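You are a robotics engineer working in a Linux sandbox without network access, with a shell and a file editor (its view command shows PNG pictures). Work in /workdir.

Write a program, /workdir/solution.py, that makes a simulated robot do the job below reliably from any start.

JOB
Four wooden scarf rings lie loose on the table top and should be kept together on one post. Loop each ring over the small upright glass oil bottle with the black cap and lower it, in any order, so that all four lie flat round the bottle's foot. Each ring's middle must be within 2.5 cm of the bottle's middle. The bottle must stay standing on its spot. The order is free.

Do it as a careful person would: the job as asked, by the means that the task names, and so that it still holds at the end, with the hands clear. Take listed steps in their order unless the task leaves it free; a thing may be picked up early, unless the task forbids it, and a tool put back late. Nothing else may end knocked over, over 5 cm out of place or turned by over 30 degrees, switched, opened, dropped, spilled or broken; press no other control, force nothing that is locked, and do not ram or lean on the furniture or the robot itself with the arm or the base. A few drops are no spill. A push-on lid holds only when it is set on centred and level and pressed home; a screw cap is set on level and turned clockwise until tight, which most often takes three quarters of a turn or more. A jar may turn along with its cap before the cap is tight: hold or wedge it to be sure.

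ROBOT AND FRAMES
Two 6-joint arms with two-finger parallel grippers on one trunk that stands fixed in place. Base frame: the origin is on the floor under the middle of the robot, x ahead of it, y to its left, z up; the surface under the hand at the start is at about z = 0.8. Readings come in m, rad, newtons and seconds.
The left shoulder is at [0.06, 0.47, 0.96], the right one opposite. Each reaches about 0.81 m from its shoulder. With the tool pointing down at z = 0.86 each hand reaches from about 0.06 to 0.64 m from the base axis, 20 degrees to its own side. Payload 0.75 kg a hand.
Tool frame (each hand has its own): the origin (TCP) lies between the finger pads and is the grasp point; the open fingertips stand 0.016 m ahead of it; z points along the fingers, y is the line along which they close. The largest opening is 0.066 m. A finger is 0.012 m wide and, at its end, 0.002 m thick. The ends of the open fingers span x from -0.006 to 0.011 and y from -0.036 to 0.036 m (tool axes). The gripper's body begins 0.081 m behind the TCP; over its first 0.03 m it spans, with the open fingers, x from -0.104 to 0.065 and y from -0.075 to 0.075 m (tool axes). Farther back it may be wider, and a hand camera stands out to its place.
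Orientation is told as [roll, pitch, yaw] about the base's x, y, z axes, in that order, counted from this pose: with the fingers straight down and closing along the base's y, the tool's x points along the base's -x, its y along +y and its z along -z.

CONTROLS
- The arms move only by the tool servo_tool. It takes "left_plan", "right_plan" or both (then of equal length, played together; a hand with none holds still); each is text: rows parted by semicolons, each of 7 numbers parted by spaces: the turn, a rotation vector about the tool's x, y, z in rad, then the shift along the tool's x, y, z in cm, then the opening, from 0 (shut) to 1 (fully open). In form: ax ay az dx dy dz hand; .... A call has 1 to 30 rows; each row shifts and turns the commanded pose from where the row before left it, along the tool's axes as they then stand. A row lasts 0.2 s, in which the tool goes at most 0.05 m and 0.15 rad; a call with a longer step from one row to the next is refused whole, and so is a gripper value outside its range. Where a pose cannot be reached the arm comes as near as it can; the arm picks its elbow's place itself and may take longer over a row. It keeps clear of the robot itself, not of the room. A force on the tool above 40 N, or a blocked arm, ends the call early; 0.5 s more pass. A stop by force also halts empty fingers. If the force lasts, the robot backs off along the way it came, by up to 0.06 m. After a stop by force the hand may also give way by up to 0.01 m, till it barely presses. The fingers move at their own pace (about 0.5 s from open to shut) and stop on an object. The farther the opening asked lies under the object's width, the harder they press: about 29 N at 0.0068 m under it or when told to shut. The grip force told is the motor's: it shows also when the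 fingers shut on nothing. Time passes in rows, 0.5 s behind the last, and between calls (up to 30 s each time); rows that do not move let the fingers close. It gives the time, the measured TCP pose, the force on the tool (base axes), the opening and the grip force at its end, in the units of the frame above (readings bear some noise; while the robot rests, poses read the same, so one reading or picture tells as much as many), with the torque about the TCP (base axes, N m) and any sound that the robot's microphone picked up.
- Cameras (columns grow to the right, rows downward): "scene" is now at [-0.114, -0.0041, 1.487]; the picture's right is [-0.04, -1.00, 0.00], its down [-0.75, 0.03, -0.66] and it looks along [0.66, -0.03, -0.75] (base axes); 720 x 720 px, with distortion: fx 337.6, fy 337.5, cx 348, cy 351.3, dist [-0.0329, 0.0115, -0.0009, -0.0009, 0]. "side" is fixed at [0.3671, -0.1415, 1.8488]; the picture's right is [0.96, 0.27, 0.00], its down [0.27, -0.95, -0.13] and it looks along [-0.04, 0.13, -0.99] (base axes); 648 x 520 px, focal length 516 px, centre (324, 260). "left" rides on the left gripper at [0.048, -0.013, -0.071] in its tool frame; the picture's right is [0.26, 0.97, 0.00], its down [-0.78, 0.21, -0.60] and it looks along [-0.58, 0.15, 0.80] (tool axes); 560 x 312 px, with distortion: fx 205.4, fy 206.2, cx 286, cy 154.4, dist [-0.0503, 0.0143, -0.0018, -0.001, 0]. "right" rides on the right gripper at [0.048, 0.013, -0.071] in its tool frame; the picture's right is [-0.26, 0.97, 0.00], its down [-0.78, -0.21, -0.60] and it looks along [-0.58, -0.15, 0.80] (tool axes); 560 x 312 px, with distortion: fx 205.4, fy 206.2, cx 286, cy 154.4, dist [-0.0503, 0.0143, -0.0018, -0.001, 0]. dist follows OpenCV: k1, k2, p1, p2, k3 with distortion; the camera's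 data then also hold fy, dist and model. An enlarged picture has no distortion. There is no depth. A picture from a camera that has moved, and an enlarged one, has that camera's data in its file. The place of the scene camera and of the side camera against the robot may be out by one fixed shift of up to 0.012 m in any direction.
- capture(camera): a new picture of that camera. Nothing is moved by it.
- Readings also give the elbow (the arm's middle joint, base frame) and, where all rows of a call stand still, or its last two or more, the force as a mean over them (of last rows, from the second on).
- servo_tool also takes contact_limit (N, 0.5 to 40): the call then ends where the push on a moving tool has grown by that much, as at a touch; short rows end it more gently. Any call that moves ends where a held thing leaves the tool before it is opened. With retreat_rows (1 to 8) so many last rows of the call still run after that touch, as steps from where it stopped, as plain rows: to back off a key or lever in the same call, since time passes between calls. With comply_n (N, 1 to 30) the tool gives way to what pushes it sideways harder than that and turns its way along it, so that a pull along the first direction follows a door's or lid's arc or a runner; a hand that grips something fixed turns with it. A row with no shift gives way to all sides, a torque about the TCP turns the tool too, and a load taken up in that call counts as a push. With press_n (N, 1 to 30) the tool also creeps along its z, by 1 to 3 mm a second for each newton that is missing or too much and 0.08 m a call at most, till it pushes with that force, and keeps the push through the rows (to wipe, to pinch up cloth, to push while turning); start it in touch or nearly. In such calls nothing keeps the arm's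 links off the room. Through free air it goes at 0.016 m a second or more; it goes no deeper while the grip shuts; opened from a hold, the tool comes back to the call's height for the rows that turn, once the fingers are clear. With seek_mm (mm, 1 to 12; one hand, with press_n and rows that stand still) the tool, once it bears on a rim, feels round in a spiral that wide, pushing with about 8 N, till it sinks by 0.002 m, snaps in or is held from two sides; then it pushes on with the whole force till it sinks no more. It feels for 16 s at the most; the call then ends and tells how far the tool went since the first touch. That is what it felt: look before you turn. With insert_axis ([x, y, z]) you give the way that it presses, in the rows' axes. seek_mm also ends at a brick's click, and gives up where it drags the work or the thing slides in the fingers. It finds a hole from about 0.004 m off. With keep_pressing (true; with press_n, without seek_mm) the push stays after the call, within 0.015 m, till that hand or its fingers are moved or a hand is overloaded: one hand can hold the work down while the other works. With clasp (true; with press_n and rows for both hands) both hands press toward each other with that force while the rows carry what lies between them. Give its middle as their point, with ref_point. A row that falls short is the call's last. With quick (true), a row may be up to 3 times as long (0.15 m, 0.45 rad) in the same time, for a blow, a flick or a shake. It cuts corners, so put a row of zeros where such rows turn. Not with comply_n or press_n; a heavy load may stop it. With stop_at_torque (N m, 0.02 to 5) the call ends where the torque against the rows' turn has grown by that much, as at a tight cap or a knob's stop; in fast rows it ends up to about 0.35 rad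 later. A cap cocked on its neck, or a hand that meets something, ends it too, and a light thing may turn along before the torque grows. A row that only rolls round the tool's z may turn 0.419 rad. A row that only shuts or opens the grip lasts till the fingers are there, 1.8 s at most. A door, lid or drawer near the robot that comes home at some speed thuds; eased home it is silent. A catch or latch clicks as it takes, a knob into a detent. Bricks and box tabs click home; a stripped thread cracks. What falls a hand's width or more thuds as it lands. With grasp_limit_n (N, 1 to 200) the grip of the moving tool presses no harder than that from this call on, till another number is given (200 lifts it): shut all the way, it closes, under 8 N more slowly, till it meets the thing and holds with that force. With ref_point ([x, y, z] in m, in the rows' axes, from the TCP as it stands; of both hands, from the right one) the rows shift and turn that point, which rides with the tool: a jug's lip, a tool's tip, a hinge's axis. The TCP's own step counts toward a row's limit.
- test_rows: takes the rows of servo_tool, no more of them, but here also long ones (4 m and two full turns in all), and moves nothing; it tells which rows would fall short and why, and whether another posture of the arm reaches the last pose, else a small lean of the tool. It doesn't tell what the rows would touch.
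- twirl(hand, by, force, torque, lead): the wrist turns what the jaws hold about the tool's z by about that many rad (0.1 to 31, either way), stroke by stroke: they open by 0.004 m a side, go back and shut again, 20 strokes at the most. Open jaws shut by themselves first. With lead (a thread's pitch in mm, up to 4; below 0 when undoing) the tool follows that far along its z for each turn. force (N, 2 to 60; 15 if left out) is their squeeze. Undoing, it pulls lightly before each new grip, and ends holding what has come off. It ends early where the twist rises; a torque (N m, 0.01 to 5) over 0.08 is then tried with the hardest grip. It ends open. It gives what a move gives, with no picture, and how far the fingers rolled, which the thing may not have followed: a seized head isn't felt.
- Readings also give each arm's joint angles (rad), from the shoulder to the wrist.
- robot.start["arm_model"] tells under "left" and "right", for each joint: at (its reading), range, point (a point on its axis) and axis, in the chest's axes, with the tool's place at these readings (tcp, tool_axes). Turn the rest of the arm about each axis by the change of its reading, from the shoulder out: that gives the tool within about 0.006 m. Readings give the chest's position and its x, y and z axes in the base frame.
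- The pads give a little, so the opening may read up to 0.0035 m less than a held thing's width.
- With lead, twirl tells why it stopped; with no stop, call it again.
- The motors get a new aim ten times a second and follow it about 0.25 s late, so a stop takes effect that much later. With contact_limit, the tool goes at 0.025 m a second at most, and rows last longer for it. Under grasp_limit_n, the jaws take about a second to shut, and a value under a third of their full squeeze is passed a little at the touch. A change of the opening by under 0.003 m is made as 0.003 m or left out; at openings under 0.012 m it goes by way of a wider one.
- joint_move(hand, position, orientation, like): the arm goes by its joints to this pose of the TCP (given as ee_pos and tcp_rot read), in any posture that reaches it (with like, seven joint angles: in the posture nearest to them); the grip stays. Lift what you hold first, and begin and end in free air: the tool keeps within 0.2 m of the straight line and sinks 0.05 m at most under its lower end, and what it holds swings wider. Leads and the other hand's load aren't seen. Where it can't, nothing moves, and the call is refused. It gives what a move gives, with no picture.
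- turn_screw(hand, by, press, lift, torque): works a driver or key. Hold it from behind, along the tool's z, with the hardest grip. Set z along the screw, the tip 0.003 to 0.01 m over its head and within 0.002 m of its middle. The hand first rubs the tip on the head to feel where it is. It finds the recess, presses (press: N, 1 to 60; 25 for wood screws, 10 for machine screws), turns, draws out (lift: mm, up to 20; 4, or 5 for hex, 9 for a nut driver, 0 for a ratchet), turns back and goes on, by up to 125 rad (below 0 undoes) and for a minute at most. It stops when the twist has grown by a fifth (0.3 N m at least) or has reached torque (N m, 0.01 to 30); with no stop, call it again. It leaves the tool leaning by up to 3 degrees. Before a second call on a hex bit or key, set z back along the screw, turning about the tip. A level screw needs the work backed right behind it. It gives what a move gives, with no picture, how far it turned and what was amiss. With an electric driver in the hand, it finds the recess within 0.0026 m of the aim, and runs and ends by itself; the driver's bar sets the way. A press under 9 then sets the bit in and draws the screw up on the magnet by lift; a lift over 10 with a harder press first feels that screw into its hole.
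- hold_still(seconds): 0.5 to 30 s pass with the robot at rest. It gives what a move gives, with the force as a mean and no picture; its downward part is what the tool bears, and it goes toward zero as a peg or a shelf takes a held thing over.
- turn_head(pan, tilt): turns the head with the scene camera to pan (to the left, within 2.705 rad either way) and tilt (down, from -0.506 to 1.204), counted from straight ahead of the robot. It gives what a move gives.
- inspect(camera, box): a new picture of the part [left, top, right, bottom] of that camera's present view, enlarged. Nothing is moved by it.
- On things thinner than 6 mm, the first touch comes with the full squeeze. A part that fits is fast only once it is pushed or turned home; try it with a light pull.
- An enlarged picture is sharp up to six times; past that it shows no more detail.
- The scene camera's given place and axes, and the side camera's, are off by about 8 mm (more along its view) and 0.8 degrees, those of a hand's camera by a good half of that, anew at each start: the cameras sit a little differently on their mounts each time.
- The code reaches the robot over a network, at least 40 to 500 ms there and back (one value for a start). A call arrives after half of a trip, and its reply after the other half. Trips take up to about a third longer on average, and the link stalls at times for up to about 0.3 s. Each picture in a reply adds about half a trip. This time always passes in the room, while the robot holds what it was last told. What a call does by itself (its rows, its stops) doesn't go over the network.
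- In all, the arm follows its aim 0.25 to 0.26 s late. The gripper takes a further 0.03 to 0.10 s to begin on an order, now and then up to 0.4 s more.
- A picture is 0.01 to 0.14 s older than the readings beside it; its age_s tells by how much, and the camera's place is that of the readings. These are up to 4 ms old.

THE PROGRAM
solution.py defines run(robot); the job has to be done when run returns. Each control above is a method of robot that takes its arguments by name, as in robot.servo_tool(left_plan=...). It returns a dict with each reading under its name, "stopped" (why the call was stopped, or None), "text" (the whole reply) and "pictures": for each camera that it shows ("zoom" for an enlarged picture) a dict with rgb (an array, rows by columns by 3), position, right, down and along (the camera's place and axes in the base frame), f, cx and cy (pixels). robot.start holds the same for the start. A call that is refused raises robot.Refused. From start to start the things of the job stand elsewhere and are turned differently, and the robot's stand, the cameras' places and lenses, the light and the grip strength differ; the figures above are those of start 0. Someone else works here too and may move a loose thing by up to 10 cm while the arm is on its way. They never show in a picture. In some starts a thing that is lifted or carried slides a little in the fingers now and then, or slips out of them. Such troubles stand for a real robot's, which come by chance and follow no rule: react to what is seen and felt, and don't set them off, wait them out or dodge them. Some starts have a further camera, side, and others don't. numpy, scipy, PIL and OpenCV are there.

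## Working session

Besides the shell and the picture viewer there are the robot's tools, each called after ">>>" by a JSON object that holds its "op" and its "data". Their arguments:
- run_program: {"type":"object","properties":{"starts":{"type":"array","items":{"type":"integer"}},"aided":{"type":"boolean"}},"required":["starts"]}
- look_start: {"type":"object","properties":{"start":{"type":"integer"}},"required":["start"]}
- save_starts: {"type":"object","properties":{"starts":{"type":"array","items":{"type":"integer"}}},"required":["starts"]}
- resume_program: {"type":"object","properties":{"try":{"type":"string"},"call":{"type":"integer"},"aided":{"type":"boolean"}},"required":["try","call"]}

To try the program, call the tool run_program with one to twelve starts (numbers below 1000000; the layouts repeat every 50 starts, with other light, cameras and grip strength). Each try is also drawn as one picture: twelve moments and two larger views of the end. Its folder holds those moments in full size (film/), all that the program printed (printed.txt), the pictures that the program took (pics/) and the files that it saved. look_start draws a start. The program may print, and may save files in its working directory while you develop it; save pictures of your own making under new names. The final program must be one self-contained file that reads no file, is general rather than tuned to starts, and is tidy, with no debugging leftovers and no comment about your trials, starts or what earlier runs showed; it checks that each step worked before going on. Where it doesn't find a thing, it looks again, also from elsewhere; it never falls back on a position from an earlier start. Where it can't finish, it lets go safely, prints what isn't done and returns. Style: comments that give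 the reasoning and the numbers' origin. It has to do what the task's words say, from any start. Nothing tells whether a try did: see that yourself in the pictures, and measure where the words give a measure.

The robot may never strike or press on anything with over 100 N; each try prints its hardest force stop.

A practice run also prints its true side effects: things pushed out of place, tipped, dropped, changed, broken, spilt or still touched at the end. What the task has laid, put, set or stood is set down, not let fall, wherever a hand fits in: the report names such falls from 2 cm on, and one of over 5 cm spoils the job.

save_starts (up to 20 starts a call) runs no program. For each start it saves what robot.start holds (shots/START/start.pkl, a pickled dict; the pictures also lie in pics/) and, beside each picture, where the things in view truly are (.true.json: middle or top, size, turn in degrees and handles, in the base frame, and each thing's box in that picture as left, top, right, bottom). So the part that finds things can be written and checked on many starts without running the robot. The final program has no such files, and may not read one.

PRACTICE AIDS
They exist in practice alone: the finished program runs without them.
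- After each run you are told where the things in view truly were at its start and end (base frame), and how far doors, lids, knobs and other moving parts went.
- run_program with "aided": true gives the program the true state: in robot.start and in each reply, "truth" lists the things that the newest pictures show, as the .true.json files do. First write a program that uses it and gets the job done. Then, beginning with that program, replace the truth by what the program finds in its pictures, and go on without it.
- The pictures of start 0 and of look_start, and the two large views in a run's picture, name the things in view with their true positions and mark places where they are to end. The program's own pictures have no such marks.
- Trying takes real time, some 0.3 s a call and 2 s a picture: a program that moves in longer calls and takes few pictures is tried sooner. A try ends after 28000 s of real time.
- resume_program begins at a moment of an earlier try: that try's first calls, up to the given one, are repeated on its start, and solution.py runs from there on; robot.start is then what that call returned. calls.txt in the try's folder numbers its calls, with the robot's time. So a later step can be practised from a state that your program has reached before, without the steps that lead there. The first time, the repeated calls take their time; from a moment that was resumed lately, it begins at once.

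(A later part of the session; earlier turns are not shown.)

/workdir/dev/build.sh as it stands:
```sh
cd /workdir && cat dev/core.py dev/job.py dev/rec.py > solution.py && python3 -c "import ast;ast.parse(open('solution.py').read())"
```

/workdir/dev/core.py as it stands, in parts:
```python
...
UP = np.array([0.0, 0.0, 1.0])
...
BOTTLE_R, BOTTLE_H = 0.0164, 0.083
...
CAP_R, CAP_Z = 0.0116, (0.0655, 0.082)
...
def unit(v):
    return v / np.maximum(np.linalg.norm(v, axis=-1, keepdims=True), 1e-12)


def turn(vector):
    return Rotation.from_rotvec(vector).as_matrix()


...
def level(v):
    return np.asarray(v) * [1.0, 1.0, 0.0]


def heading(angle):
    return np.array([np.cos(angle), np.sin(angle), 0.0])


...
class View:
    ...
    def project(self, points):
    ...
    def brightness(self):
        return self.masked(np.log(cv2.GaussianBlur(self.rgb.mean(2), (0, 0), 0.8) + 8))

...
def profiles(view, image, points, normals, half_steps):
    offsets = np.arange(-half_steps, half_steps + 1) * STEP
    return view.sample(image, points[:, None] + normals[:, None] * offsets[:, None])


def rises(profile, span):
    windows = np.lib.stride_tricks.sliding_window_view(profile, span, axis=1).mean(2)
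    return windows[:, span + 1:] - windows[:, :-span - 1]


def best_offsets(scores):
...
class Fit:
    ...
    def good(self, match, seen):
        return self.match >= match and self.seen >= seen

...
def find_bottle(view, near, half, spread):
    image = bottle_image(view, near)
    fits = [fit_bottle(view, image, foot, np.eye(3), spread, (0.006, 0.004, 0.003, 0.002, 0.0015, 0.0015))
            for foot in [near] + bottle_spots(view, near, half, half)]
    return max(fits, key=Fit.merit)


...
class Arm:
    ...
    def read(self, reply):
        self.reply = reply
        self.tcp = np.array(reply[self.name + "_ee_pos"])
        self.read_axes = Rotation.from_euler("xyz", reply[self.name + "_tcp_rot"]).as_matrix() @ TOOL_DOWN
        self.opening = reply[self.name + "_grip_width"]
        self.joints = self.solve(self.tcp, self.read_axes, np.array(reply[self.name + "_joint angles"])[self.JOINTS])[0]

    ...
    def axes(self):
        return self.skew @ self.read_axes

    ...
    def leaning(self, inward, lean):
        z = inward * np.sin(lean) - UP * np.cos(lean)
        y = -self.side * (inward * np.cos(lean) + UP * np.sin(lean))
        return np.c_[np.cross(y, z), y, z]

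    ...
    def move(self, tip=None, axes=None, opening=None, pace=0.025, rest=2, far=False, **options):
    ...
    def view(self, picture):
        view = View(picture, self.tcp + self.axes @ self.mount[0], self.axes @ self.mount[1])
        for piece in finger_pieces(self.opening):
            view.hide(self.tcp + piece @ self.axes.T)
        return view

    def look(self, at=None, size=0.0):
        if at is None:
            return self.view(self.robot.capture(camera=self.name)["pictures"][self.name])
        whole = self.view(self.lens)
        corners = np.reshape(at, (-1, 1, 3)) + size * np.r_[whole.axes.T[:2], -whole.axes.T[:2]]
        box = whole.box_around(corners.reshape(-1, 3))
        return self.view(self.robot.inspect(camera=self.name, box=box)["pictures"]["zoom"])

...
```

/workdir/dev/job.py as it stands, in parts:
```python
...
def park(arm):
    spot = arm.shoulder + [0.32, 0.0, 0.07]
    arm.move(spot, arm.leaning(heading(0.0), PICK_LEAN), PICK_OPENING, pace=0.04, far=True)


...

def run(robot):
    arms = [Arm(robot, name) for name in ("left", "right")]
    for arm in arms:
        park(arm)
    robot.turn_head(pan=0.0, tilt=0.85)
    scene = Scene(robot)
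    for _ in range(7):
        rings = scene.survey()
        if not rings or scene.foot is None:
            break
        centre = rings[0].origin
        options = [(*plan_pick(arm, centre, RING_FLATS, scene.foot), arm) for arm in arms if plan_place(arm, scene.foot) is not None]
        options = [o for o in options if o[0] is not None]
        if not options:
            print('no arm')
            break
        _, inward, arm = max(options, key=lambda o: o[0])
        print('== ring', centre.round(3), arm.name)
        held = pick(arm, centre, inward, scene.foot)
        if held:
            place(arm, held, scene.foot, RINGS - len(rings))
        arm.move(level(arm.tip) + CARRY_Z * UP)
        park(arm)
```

View /workdir/dev/m1.png

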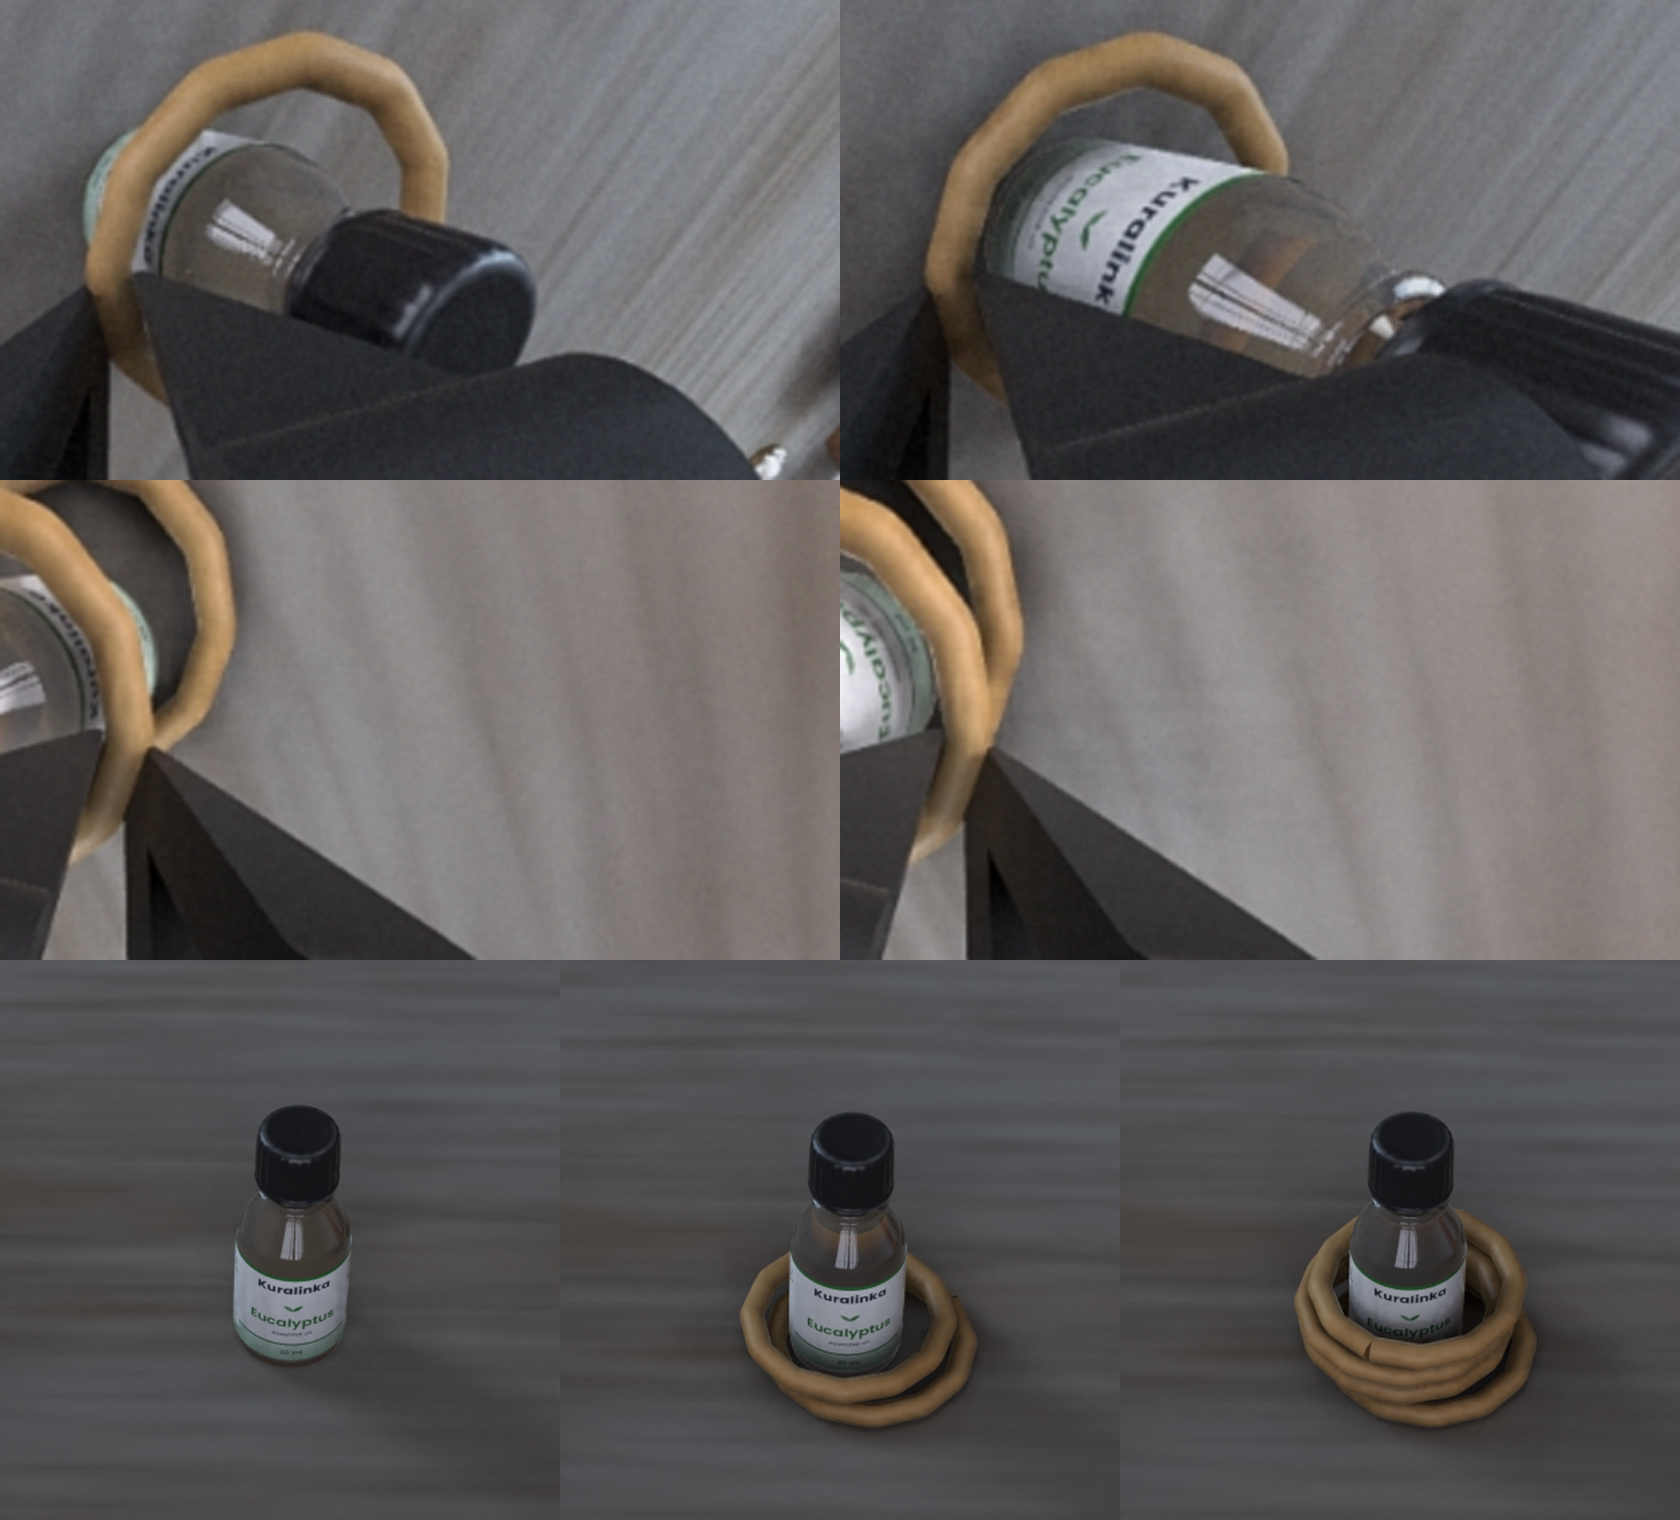

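```bash
cd /workdir && cat > dev/dims.py <<'EOF'
import pickle,sys,numpy as np,time,json
sys.path.insert(0,'dev'); import core; from core import *
from scipy.optimize import least_squares
np.set_printoptions(precision=2,suppress=True,linewidth=200)
class Rb: pass
def outline(eye,foot,axes,d):
    capr,capb,capt,fil,lr,lb,lt=d
    le=(eye-foot)@axes; facing=np.arctan2(le[1],le[0]); dist=np.hypot(*le[:2])
    P,T,O,S,F,G=[],[],[],[],[],[]
    def add(r,h,a,t,o,s,f,g): P.append(r*heading(facing+a)+h*UP);T.append(t);O.append(o);S.append(s);F.append(f);G.append(g)
    def arc(r,h,A,o,s,f,g):
        for a in A: add(r,h,a,heading(facing+a+np.pi/2),o,s,f,g)
    rim=np.arccos(min(CAP_R/dist,0.9))
    for a in (rim,-rim):
        for h in np.linspace(0.068,0.079,6): add(capr,h,a,UP,heading(facing+a),1,0,0)
    arc(capr,capb,np.linspace(-.9,.9,12)*rim,-UP,1,0,1)
    arc(capr-fil,capt-fil,np.linspace(rim+.1,2*np.pi-rim-.1,16),UP,1,fil,2)
    rim=np.arccos(min(BOTTLE_R/dist,0.9))
    for a in (rim,-rim):
        for h in np.linspace(0.012,0.032,6): add(lr,h,a,UP,heading(facing+a),-1,0,3)
    arc(lr,lb,np.linspace(-.9,.9,12)*rim,-UP,-1,0,4)
    arc(lr,lt,np.linspace(-.8,.8,10)*rim,UP,-1,0,5)
    P,T,O,S,F,G=map(np.array,(P,T,O,S,F,G))
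    N=unit(np.cross(T,P-le)); N*=np.sign((N*O).sum(1))[:,None]
    return foot+(P+N*F[:,None])@axes.T,N@axes.T,S,G
views=[]
for run in ('runs/005_start0','runs/005_start2'):
    D=pickle.load(open(run+'/log.pkl','rb')); rb=Rb(); rb.start=D['start']; arms={h:Arm(rb,h) for h in ('left','right')}
    B=np.array([t['centre'] for t in rb.start['truth'] if 'bottle' in t['name']][0]);B[2]=0.8
    for l in D['log']:
        if l['kind']!='pic' or l['cam']=='scene': continue
        a=arms[l['h']]; a.read(l['r'])
        if np.linalg.norm((a.tip-B)[:2])>0.2: continue
        v=a.view(l['pic']); f=find_bottle(v,B,40,[.01]*3+[.02,.02,.001])
        if f.good(0.55,0.7): views.append([v,f.origin,f.axes,l['tag']+('z' if l['box'] else '')])
L=pickle.load(open('runs/008_start0/log.pkl','rb'))['log']
v=View([l for l in L if l['kind']=='call' and l['name']=='inspect'][0]['r']['pictures']['zoom']); f=find_bottle(v,np.array([.4887,-.0445,.8]),20,[.01]*3+[.02,.02,.001]); views.append([v,f.origin,f.axes,'scene'])
print(len(views),[v[3] for v in views])
d=np.array([.0116,.0655,.083,.002,.0163,.005,.039])
for it,reach in enumerate((8,6,6,4,4,4)):
    obs=[]
    for v,o,R,_ in views:
        P,N,S,G=outline(v.eye,o,R,d); im=np.exp(v.brightness())
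        pr=profiles(v,im,P,N,reach+3); off,st,ok=best_offsets(S[:,None]*rises(pr/np.nanmean(np.nan_to_num(pr,nan=100),1)[:,None],3))
        obs.append((P+N*off[:,None],np.clip(st/0.25-0.2,0,1)*ok,G))
    def res(x):
        dd=d.copy(); dd[[0,1,3,5,6]]+=x[:5]/1000; r=[]
        for k,((v,o,R,_),(Q,w,G)) in enumerate(zip(views,obs)):
            y=x[5+5*k:10+5*k]; P,N,S,_=outline(v.eye,o+y[:3]/1000,turn([y[3]/50,y[4]/50,0])@R,dd)
            r.append(((Q-P)*N).sum(1)*w*1000)
        return np.concatenate(r+[x*0.05])
    n=len(obs[0][1]); sp=np.zeros((n*len(views)+5+5*len(views),5+5*len(views))); sp[:n*len(views),:5]=1
    for k in range(len(views)): sp[n*k:n*k+n,5+5*k:10+5*k]=1
    sp[n*len(views):]=np.eye(5+5*len(views))
    s=least_squares(res,np.zeros(5+5*len(views)),loss='cauchy',f_scale=0.3,jac_sparsity=sp,max_nfev=15,diff_step=None); x=s.x
    d[[0,1,3,5,6]]+=x[:5]/1000
    for k,vw in enumerate(views):
        y=x[5+5*k:10+5*k]; vw[1]=vw[1]+y[:3]/1000; vw[2]=turn([y[3]/50,y[4]/50,0])@vw[2]
    r=s.fun[:n*len(views)].reshape(len(views),n); G=obs[0][2]; W=np.array([o[1] for o in obs])
    print(d*1000,[ '%.2f/%.2f'%(np.median(r[:,G==g][W[:,G==g]>0.5]),r[:,G==g][W[:,G==g]>0.5].std()) for g in range(6)])
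for v,o,R,t in views: print(t,(o*1000),np.degrees(np.cross(R[:,2],UP)), (v.eye-o)*1000)
EOF
python3 dev/dims.py
```

```text
22 ['overB', 'rand', 'rand', 'rand', 'rand', 'overB', 'overB', 'rand', 'rand', 'rand', 'overB', 'rand', 'rand', 'rand', 'rand', 'overB', 'rand', 'rand', 'rand', 'rand', 'overB', 'scene']
[11.75 65.51 83.    2.42 16.3   6.17 39.6 ] ['-0.01/0.18', '0.02/0.20', '-0.03/0.56', '0.45/0.27', '0.00/0.16', '0.02/0.18']
[11.75 65.6  83.    2.36 16.3   6.29 39.67] ['-0.03/0.17', '0.02/0.20', '-0.01/0.31', '0.42/0.24', '0.01/0.15', '0.02/0.18']
[11.75 65.68 83.    2.3  16.3   6.41 39.77] ['-0.03/0.17', '0.03/0.20', '-0.00/0.30', '0.40/0.24', '0.01/0.14', '0.02/0.18']
[11.75 65.71 83.    2.25 16.3   6.5  39.81] ['-0.03/0.17', '0.02/0.19', '0.00/0.21', '0.36/0.20', '0.00/0.14', '0.02/0.17']
[11.75 65.74 83.    2.2  16.3   6.58 39.88] ['-0.03/0.17', '0.02/0.19', '0.00/0.21', '0.35/0.19', '0.00/0.14', '0.02/0.17']
[11.74 65.78 83.    2.16 16.3   6.67 39.93] ['-0.03/0.17', '0.02/0.19', '-0.00/0.21', '0.34/0.19', '0.00/0.15', '0.02/0.17']
overB [479.56 -28.08 793.64] [-2.69  1.95  0.  ] [-73.71  14.98 213.75]
rand [480.54 -27.14 793.12] [-2.77  2.    0.  ] [-74.17  11.12 226.01]
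rand [480.29 -26.6  792.49] [-2.77  2.11  0.  ] [-66.99  16.01 228.14]
rand [477.47 -26.62 793.35] [-2.58  2.37  0.  ] [-49.46  27.27 214.08]
rand [481.74 -25.47 792.43] [-2.88  2.26  0.  ] [-66.45   9.03 244.92]
overB [480.3  -27.83 795.6 ] [-3.22  2.61  0.  ] [-23.93  86.14 200.  ]
overB [472.96 -28.98 799.22] [-2.64 -3.12  0.  ] [-74.5  -15.65 208.37]
rand [471.18 -30.25 804.11] [-2.99 -2.2   0.  ] [-86.71 -10.5  205.81]
rand [469.12 -28.46 806.79] [-2.58 -2.14  0.  ] [-64.43  -0.61 220.91]
rand [472.32 -28.68 798.69] [-2.63 -2.86  0.  ] [-70.41  -6.18 216.08]
overB [473.15  14.68 801.05] [ 2.14 -1.53  0.  ] [-70.71  20.08 214.21]
rand [472.6   14.44 800.51] [ 2.05 -1.55  0.  ] [-69.51  17.46 222.93]
rand [473.47  14.78 800.66] [ 2.05 -1.31  0.  ] [-62.62  20.23 226.07]
rand [473.66  14.69 802.16] [ 2.06 -1.19  0.  ] [-47.6   30.77 215.49]
rand [473.24  14.46 799.04] [ 2.03 -1.39  0.  ] [-59.1   13.4  243.67]
overB [477.85  16.12 795.04] [ 1.97  0.55 -0.  ] [-74.35 -13.18 200.97]
rand [478.59  17.29 795.36] [ 1.73  0.73 -0.  ] [-91.17 -11.14 201.88]
rand [478.27  17.99 795.66] [ 1.76  0.25 -0.  ] [-98.51  -8.98 195.98]
rand [480.05  15.92 792.96] [ 1.72  0.65 -0.  ] [-71.44  -0.97 224.89]
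rand [477.58  15.95 795.36] [ 1.86  0.48 -0.  ] [-71.7   -6.48 209.17]
overB [478.28  17.95 796.16] [ 1.54  1.19 -0.  ] [-16.96 -79.64 197.01]
scene [488.44 -44.5  800.19] [-0.04 -0.63  0.  ] [-602.34   44.5   686.81]
```

```bash
cd /workdir && python3 - <<'EOF'
s=open('dev/job.py').read()
s=s[:s.index('def run(robot)')]+'''def run(robot):
    T = robot.start['truth']
    B = np.array([t['centre'] for t in T if 'bottle' in t['name']][0]); B[2] = 0.8
    arms = [Arm(robot, name) for name in ("left", "right")]
    for arm in arms:
        park(arm)
    for arm in arms:
        u = unit(level(B - arm.shoulder)); axes = arm.leaning(u, np.radians(26)); x = axes[:, 0]
        arm.move(B - 0.1 * u + 0.12 * UP, axes, 0.006, far=True, pace=0.04)
        for back, xx, h in ((0.1, 0, 0.12), (0.1, 0.02, 0.08), (0.09, 0.03, 0.04), (0.07, 0.03, 0.025), (0.07, 0.02, 0.06), (0.06, 0.0, 0.10), (0.03, 0.03, 0.11), (0.0, 0.0, 0.11)):
            arm.move(B - back * u - xx * x + h * UP, axes)
            arm.look(B + np.outer([0, 0.083], UP), 0.03)
        park(arm)
'''
open('dev/exp2.py','w').write(s)
EOF
cat dev/core.py dev/exp2.py dev/rec.py > solution.py
```

```text
(no output)
```

>>> {"op": "run_program", "data": {"starts": [2,3], "aided": true}}

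```text
start 2: the program ran to its end; ended at 48 s after 38 calls; force stops 0; side effects: none; picture: runs/009_start2/film.png
truly, at the start (base frame, m): wooden scarf ring middle [0.47, 0.246, 0.803], turned -91.0 degrees; sorting table top [0.805, 0.425, 0.8], turned -90.0 degrees; wooden scarf ring middle [0.456, -0.101, 0.803], turned 161.0 degrees; wooden scarf ring middle [0.247, -0.006, 0.803], turned -22.0 degrees; wooden scarf ring middle [0.34, 0.215, 0.803], turned -114.0 degrees; lid middle [0.475, 0.02, 0.874], turned -90.0 degrees; oil dropper bottle middle [0.475, 0.02, 0.84], turned -90.0 degrees; right table drawer middle [0.388, -0.112, 0.676], slid to 0.0 (shut 0.0, open 0.3); middle table drawer middle [0.389, 0.425, 0.676], slid to 0.0 (shut 0.0, open 0.3)
truly, at the end (base frame, m): wooden scarf ring middle [0.47, 0.246, 0.803], turned -91.0 degrees; sorting table top [0.805, 0.425, 0.8], turned -90.0 degrees; wooden scarf ring middle [0.456, -0.101, 0.803], turned 161.0 degrees; wooden scarf ring middle [0.247, -0.006, 0.803], turned -22.0 degrees; wooden scarf ring middle [0.34, 0.215, 0.803], turned -114.0 degrees; middle table drawer middle [0.389, 0.425, 0.676], slid to 0.0 (shut 0.0, open 0.3); square scarf middle [0.718, 0.64, 0.814], its own corners [[0.471, 0.883, 0.814], [0.477, 0.402, 0.814], [0.963, 0.393, 0.815], [0.965, 0.888, 0.814]], 97% lying open
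truly, parts that move: right table drawer slides from 0 (shut) to 300 (open) mm: 0 at the start, 0 to 0 on the way, 0 at the end; middle table drawer slides from 0 (shut) to 300 (open) mm: 0 at the start, 0 to 0 on the way, 0 at the end
053 
     17.3 left to [0.436  0.1065 0.84  ] err [ 2.6  1.2 -1.1] [ 0.   0.3 -0.2] q [0.74 0.45 1.73 0.09 0.52 1.41] F [-11.5, 8.4, 2.6] w 0.0053 
     18.6 left to [0.4496 0.0918 0.825 ] err [ 0.3 -0.3  1.8] [ 0.1 -0.3 -0.1] q [0.75 0.52 1.65 0.06 0.51 1.44] F [-12.1, 12.2, 1.7] w 0.0053 
     20.2 left to [0.4422 0.085  0.86  ] err [-0.1 -0.7  1. ] [-0.1 -0.2 -0. ] q [0.77 0.46 1.62 0.04 0.6  1.49] F [-1.0, 2.4, -8.5] w 0.0053 
     21.6 left to [0.4343 0.0641 0.9   ] err [ 0.3  2.4 -2. ] [0.  0.4 0.2] q [0.81 0.43 1.53 0.02 0.73 1.55] F [-1.0, 2.1, -8.6] w 0.0053 
     23.3 left to [0.4767 0.0624 0.91  ] err [-1.3  1.  -0.7] [0.3 0.1 0.2] q [0.76 0.52 1.34 0.04 0.83 1.48] F [-16.2, 14.0, -4.0] w 0.0053 
     24.8 left to [0.475 0.02  0.91 ] err [ 1.2 -0.8  1.1] [-0.   0.1 -0.3] q [0.81 0.63 1.14 0.01 0.91 1.55] F [-15.7, 18.2, -3.3] w 0.0053 
     28.6 left to [0.38   0.4699 1.03  ] err [-4.2 -2.7 -2. ] [-1.1 -0.4  0. ] q [-0.02 -0.33  1.99  0.03  1.21  1.54] F [-0.4, -1.4, -9.9] w 0.0182 
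     32.2 right to [ 0.4104 -0.0563  0.92  ] err [-3.4 -2.7 -8.4] [-1.5  0.5 -0.1] q [ 0.87  0.39  1.55 -0.01  0.78  1.57] F [-11.7, -13.7, -0.3] w 0.0059 
     33.6 right to [ 0.4104 -0.0563  0.92  ] err [ 1.9  0.6 -0.7] [ 0.3  0.3 -0.1] q [0.85 0.39 1.54 0.02 0.77 1.55] F [-1.9, -1.4, -6.2] w 0.0059 
     35.2 right to [ 0.4256 -0.0692  0.88  ] err [0.6 2.8 0.5] [-0.  -0.2  0.2] q [0.82 0.44 1.59 0.04 0.66 1.49] F [2.4, 4.3, 6.2] w 0.0059 
     36.9 right to [ 0.4397 -0.0681  0.84  ] err [ 0.3 -1.  -2.3] [-0.2  0.2  0.3] q [0.79 0.53 1.59 0.07 0.58 1.44] F [-12.2, -10.6, 3.0] w 0.0059 
     38.1 right to [ 0.4526 -0.0528  0.825 ] err [-0.1 -0.6  0.7] [ 0.2 -0.  -0.1] q [0.79 0.61 1.5  0.06 0.58 1.45] F [-13.9, -13.9, 0.8] w 0.0059 
     39.8 right to [ 0.445  -0.0463  0.86  ] err [ 2.1 -0.9  0.5] [ 0.5 -0.2 -0.1] q [0.81 0.55 1.47 0.05 0.66 1.49] F [-2.4, -3.4, -9.2] w 0.0059 
     41.2 right to [ 0.4362 -0.0258  0.9   ] err [-1.6  0.6 -1.3] [-0.6 -0.2  0.2] q [ 0.87  0.53  1.36 -0.01  0.8   1.57] F [-2.0, -3.3, -9.8] w 0.0059 
     42.9 right to [ 0.4785 -0.0223  0.91  ] err [-3.5  0.1 -0.6] [ 0.   0.6 -0.1] q [0.8  0.63 1.15 0.05 0.91 1.49] F [-11.7, -11.1, 0.0] w 0.0059 
     44.4 right to [0.475 0.02  0.91 ] err [ 1.5 -0.8 -1.2] [-0.  -0.1 -0. ] q [0.86 0.76 0.92 0.01 1.   1.56] F [-16.7, -21.2, -2.5] w 0.0059 
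     48.4 right to [ 0.3798 -0.4701  1.03  ] err [-0.6  2.  -1.6] [ 1.6 -0.2 -0.2] q [-0.03 -0.31  1.98  0.04  1.21  1.54] F [0.1, 1.6, -9.9] w 0.0182

start 3: the program ran to its end; ended at 57 s after 38 calls; force stops 0; side effects: none; picture: runs/009_start3/film.png
truly, at the start (base frame, m): wooden scarf ring middle [0.4, 0.282, 0.803], turned 56.0 degrees; sorting table top [0.805, 0.475, 0.8], turned -90.0 degrees; wooden scarf ring middle [0.409, -0.088, 0.803], turned -128.0 degrees; wooden scarf ring middle [0.236, 0.029, 0.803], turned 55.0 degrees; wooden scarf ring middle [0.274, 0.139, 0.803], turned -95.0 degrees; lid middle [0.475, 0.07, 0.874], turned -90.0 degrees; oil dropper bottle middle [0.475, 0.07, 0.84], turned -90.0 degrees; right table drawer middle [0.388, -0.062, 0.676], slid to 0.0 (shut 0.0, open 0.3)
truly, at the end (base frame, m): wooden scarf ring middle [0.4, 0.282, 0.803], turned 56.0 degrees; sorting table top [0.805, 0.475, 0.8], turned -90.0 degrees; wooden scarf ring middle [0.409, -0.088, 0.803], turned -128.0 degrees; wooden scarf ring middle [0.236, 0.029, 0.803], turned 55.0 degrees; wooden scarf ring middle [0.274, 0.139, 0.803], turned -95.0 degrees; middle table drawer middle [0.388, 0.475, 0.676], slid to 0.0 (shut 0.0, open 0.3)
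truly, parts that move: right table drawer slides from 0 (shut) to 300 (open) mm: 0 at the start, 0 to 0 on the way, 0 at the end; middle table drawer slides from 0 (shut) to 300 (open) mm: 0 at the start, 0 to 0 on the way, 0 at the end
F [1.6, -1.3, 6.2] w 0.0056 
     18.6 left to [0.431  0.1541 0.84  ] err [-0.7 -1.2  0.8] [-0.   0.2 -0. ] q [0.68 0.35 1.89 0.09 0.45 1.41] F [-12.5, 7.4, 2.6] w 0.0056 
     20.5 left to [0.4454 0.1402 0.825 ] err [ 0.6 -0.2 -0.6] [ 0.2  0.1 -0.4] q [0.68 0.44 1.81 0.09 0.45 1.4 ] F [-10.1, 8.6, 2.6] w 0.0056 
     22.7 left to [0.4385 0.133  0.86  ] err [-0.   0.5 -0. ] [-0.  -0.  -0.1] q [0.71 0.36 1.79 0.06 0.53 1.46] F [-0.2, 1.0, -10.3] w 0.0056 
     24.6 left to [0.4318 0.1116 0.9   ] err [-0.8  1.  -0.5] [-0.1  0.   0. ] q [0.76 0.32 1.71 0.01 0.66 1.55] F [0.3, 0.8, -8.7] w 0.0056 
     26.7 left to [0.4742 0.1124 0.91  ] err [ 1.5  0.3 -0.5] [-0.1  0.1  0.3] q [0.69 0.41 1.53 0.05 0.75 1.47] F [-13.7, 10.3, -0.9] w 0.0056 
     28.6 left to [0.475 0.07  0.91 ] err [-0.8 -0.3 -0.1] [-0.  -0.1 -0.1] q [0.76 0.5  1.38 0.01 0.8  1.55] F [-12.9, 13.8, -1.4] w 0.0056 
     32.7 left to [0.3802 0.47   1.0299] err [-1.5 -0.2 -1.2] [-0.9 -0.2  0.5] q [-0.03 -0.32  1.98  0.02  1.22  1.55] F [2.4, -1.4, -7.6] w 0.0184 
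     36.4 right to [ 0.4141 -0.0093  0.92  ] err [  0.8  -1.6 -10.9] [-1.6 -0.1 -0.1] q [ 0.91  0.53  1.33 -0.02  0.85  1.57] F [-11.5, -16.1, -3.2] w 0.006 
     37.9 right to [ 0.4141 -0.0093  0.92  ] err [ 0.5 -1.6 -0.1] [ 0.1  0.5 -0.1] q [0.9  0.5  1.34 0.02 0.85 1.55] F [13.7, 17.5, -0.1] w 0.006 
     40.0 right to [ 0.4299 -0.0215  0.88  ] err [0.7 0.8 0.6] [0.3 0.1 0. ] q [0.86 0.55 1.39 0.04 0.74 1.49] F [3.1, 3.8, 5.9] w 0.006 
     42.1 right to [ 0.444  -0.0196  0.84  ] err [-1.  -1.1 -1.3] [-0.3 -0.2  0.1] q [0.85 0.64 1.39 0.04 0.66 1.47] F [-12.5, -14.5, 2.7] w 0.006 
     44.0 right to [ 0.4561 -0.0038  0.825 ] err [ 1.   0.1 -0.1] [-0.2 -0.   0.1] q [0.85 0.74 1.26 0.05 0.69 1.47] F [-14.5, -16.8, 0.1] w 0.006 
     46.1 right to [0.4482 0.0023 0.86  ] err [0.2 0.4 2.7] [ 0.1 -0.  -0.1] q [0.87 0.68 1.24 0.03 0.77 1.51] F [4.2, 4.5, -7.1] w 0.006 
     48.0 right to [0.4384 0.0224 0.9   ] err [-0.2 -0.3 -0.4] [ 0.2  0.1 -0.1] q [0.91 0.67 1.12 0.01 0.9  1.56] F [-0.3, -1.4, -8.8] w 0.006 
     50.2 right to [0.4805 0.0279 0.91  ] err [ 0.5 -0.6 -2.2] [-0.3  0.2 -0.2] q [0.85 0.82 0.82 0.03 1.06 1.5 ] F [-20.6, -22.7, -4.9] w 0.006 
     52.5 right to [0.475 0.07  0.91 ] err [-0.4  0.9 -0.4] [-0.2 -0.1  0.2] q [0.91 1.07 0.32 0.   1.29 1.56] F [-14.8, -18.9, -2.2] w 0.006 
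     57.3 right to [ 0.3802 -0.47    1.0299] err [-3.3 -1.7 -5.4] [ 1.4  0.1 -0.3] q [-0.04 -0.32  1.99  0.04  1.21  1.53] F [1.7, 1.9, -10.1] w 0.018
```

```bash
cd /workdir && python3 - <<'EOF'
s=open('dev/dims.py').read()
a=s.index("views=[]"); b=s.index("print(len(views)")
s=s[:a]+'''views=[]
for run in ('runs/009_start2','runs/009_start3'):
    D=pickle.load(open(run+'/log.pkl','rb'))
    B=np.array([t['centre'] for t in D['start']['truth'] if 'bottle' in t['name']][0]);B[2]=0.8
    for l in D['log']:
        if l['kind']!='view': continue
        v=View(l['pic'],l['eye'],l['axes']); v.hidden=l['hidden']; f=find_bottle(v,B,30,[.02]*3+[.1,.1,.001])
        print('%.2f %.2f'%(f.match,f.seen),end='; ')
        if f.good(0.4,0.6): views.append([v,f.origin,f.axes,l['h']])
'''+s[b:]
s=s.replace("for it,reach in enumerate((8,6,6,4,4,4))","for it,reach in enumerate((16,12,12,8,6,6,4,4,4))")
s+='''
ims=[]
for v,o,R,t in views[:9]+views[-3:]:
    im=v.rgb[...,::-1].astype(np.uint8).copy()
    for p in v.project(outline(v.eye,o,R,d)[0]): cv2.circle(im,tuple(np.round(p).astype(int)),1,(0,0,255),-1)
    ims.append(im)
cv2.imwrite('dev/m1.png',np.vstack([np.hstack(ims[k:k+3]) for k in range(0,12,3)]))
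'''
open('dev/dims2.py','w').write(s)
EOF
python3 dev/dims2.py
```

```text
0.94 0.95; 0.87 0.76; 0.87 0.45; 0.72 0.51; 0.89 0.95; 0.92 0.95; 0.87 0.81; 0.85 0.86; 0.76 0.93; 0.69 0.54; 0.58 0.12; 0.51 0.19; 0.66 0.59; 0.82 0.91; 0.73 0.92; 0.79 0.89; 0.91 0.93; 0.89 0.93; 0.86 0.74; 0.79 0.65; 0.90 0.95; 0.91 0.91; 0.90 0.99; 0.80 0.84; 0.54 0.92; 0.52 0.81; 0.65 0.36; 0.63 0.38; 0.62 0.95; 0.71 0.91; 0.66 0.80; 0.78 0.84; 24 ['left', 'left', 'left', 'left', 'left', 'left', 'right', 'right', 'right', 'right', 'left', 'left', 'left', 'left', 'left', 'left', 'left', 'left', 'right', 'right', 'right', 'right', 'right', 'right']
[11.65 65.52 83.    2.53 16.3   6.42 39.65] ['0.00/0.77', '0.02/0.98', '-0.04/0.57', '0.21/0.79', '-0.06/1.03', '-0.01/0.86']
[11.65 65.61 83.    2.48 16.3   6.45 39.72] ['0.00/0.53', '0.02/0.75', '-0.03/0.56', '0.20/0.52', '-0.04/0.78', '-0.01/0.62']
[11.64 65.58 83.    2.46 16.3   6.5  39.75] ['0.00/0.53', '0.02/0.73', '-0.02/0.56', '0.20/0.56', '-0.05/0.76', '0.00/0.60']
[11.64 65.64 83.    2.45 16.3   6.53 39.79] ['0.00/0.21', '0.02/0.55', '-0.02/0.47', '0.19/0.31', '-0.03/0.38', '0.00/0.37']
[11.64 65.64 83.    2.41 16.3   6.57 39.83] ['0.00/0.19', '0.02/0.36', '-0.02/0.32', '0.19/0.23', '-0.03/0.24', '-0.00/0.24']
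[11.63 65.66 83.    2.39 16.3   6.6  39.85] ['-0.00/0.17', '0.01/0.36', '-0.02/0.32', '0.18/0.23', '-0.02/0.24', '-0.00/0.24']
[11.63 65.6  83.    2.35 16.3   6.63 39.9 ] ['0.00/0.14', '0.01/0.26', '-0.02/0.23', '0.18/0.18', '-0.02/0.15', '0.00/0.13']
[11.62 65.59 83.    2.33 16.3   6.66 39.93] ['0.00/0.14', '0.01/0.26', '-0.01/0.22', '0.18/0.18', '-0.02/0.15', '0.00/0.12']
[11.62 65.58 83.    2.33 16.3   6.69 39.95] ['0.00/0.14', '0.01/0.26', '-0.01/0.22', '0.17/0.18', '-0.02/0.15', '0.00/0.12']
left [472.28  15.04 806.13] [ 2.04 -1.12  0.  ] [-113.55   69.78  203.36]
left [474.18  17.74 807.51] [ 1.74 -0.77  0.  ] [-102.88   81.13  161.46]
left [474.7   18.25 806.63] [ 1.91 -0.81  0.  ] [-81.84  57.93 142.48]
left [473.16  16.09 805.55] [ 2.11 -1.09  0.  ] [-86.8   41.86 181.07]
left [473.11  15.64 805.69] [ 2.1  -0.62  0.  ] [-46.4   38.85 192.02]
left [472.4   15.04 803.8 ] [ 2.39 -0.99  0.  ] [-44.94  -3.8  195.69]
right [473.33  18.26 796.81] [ 2.01  0.72 -0.  ] [-108.45  -68.34  193.45]
right [474.39  17.65 797.86] [ 2.    0.77 -0.  ] [-87.86 -36.31 171.3 ]
right [474.87  15.39 797.08] [ 1.96  0.97 -0.  ] [-46.85 -31.64 183.5 ]
right [477.97  15.59 796.96] [ 1.81  0.83 -0.  ] [-49.36   9.54 182.44]
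left [475.48  80.35 792.2 ] [ 0.07 -3.48  0.  ] [-123.01   44.08  207.66]
left [477.41  78.56 793.59] [ 0.16 -3.62  0.  ] [-113.17   61.7   166.05]
left [478.5   77.24 795.01] [ 0.2  -3.52  0.  ] [-99.76  61.34 126.11]
left [478.51  76.15 795.59] [ 0.23 -3.32  0.  ] [-84.31  49.6  109.07]
left [476.74  76.61 794.71] [ 0.25 -3.56  0.  ] [-90.13  42.66 145.47]
left [473.71  77.74 793.64] [ 0.16 -3.44  0.  ] [-94.5   20.72 186.12]
left [473.38  73.11 796.07] [ 0.31 -3.27  0.  ] [-49.32  25.21 193.71]
left [470.32  73.95 795.89] [ 0.28 -3.37  0.  ] [-48.06 -18.33 194.17]
right [483.47  70.12 790.92] [-1.59  6.07  0.  ] [-118.02  -75.8   213.39]
right [478.84  72.33 790.84] [-2.16  2.28  0.  ] [-97.99 -88.04 173.8 ]
right [474.17  65.42 792.95] [ 1.92 -0.2   0.  ] [-75.73 -57.49 153.67]
right [477.84  67.22 793.56] [-0.11  2.17  0.  ] [-89.39 -39.98 190.05]
right [474.85  64.48 790.69] [ 1.41 -0.21  0.  ] [-43.45 -31.12 201.19]
right [475.61  63.86 797.02] [ 1.59  0.3  -0.  ] [-51.08  12.51 196.49]
```

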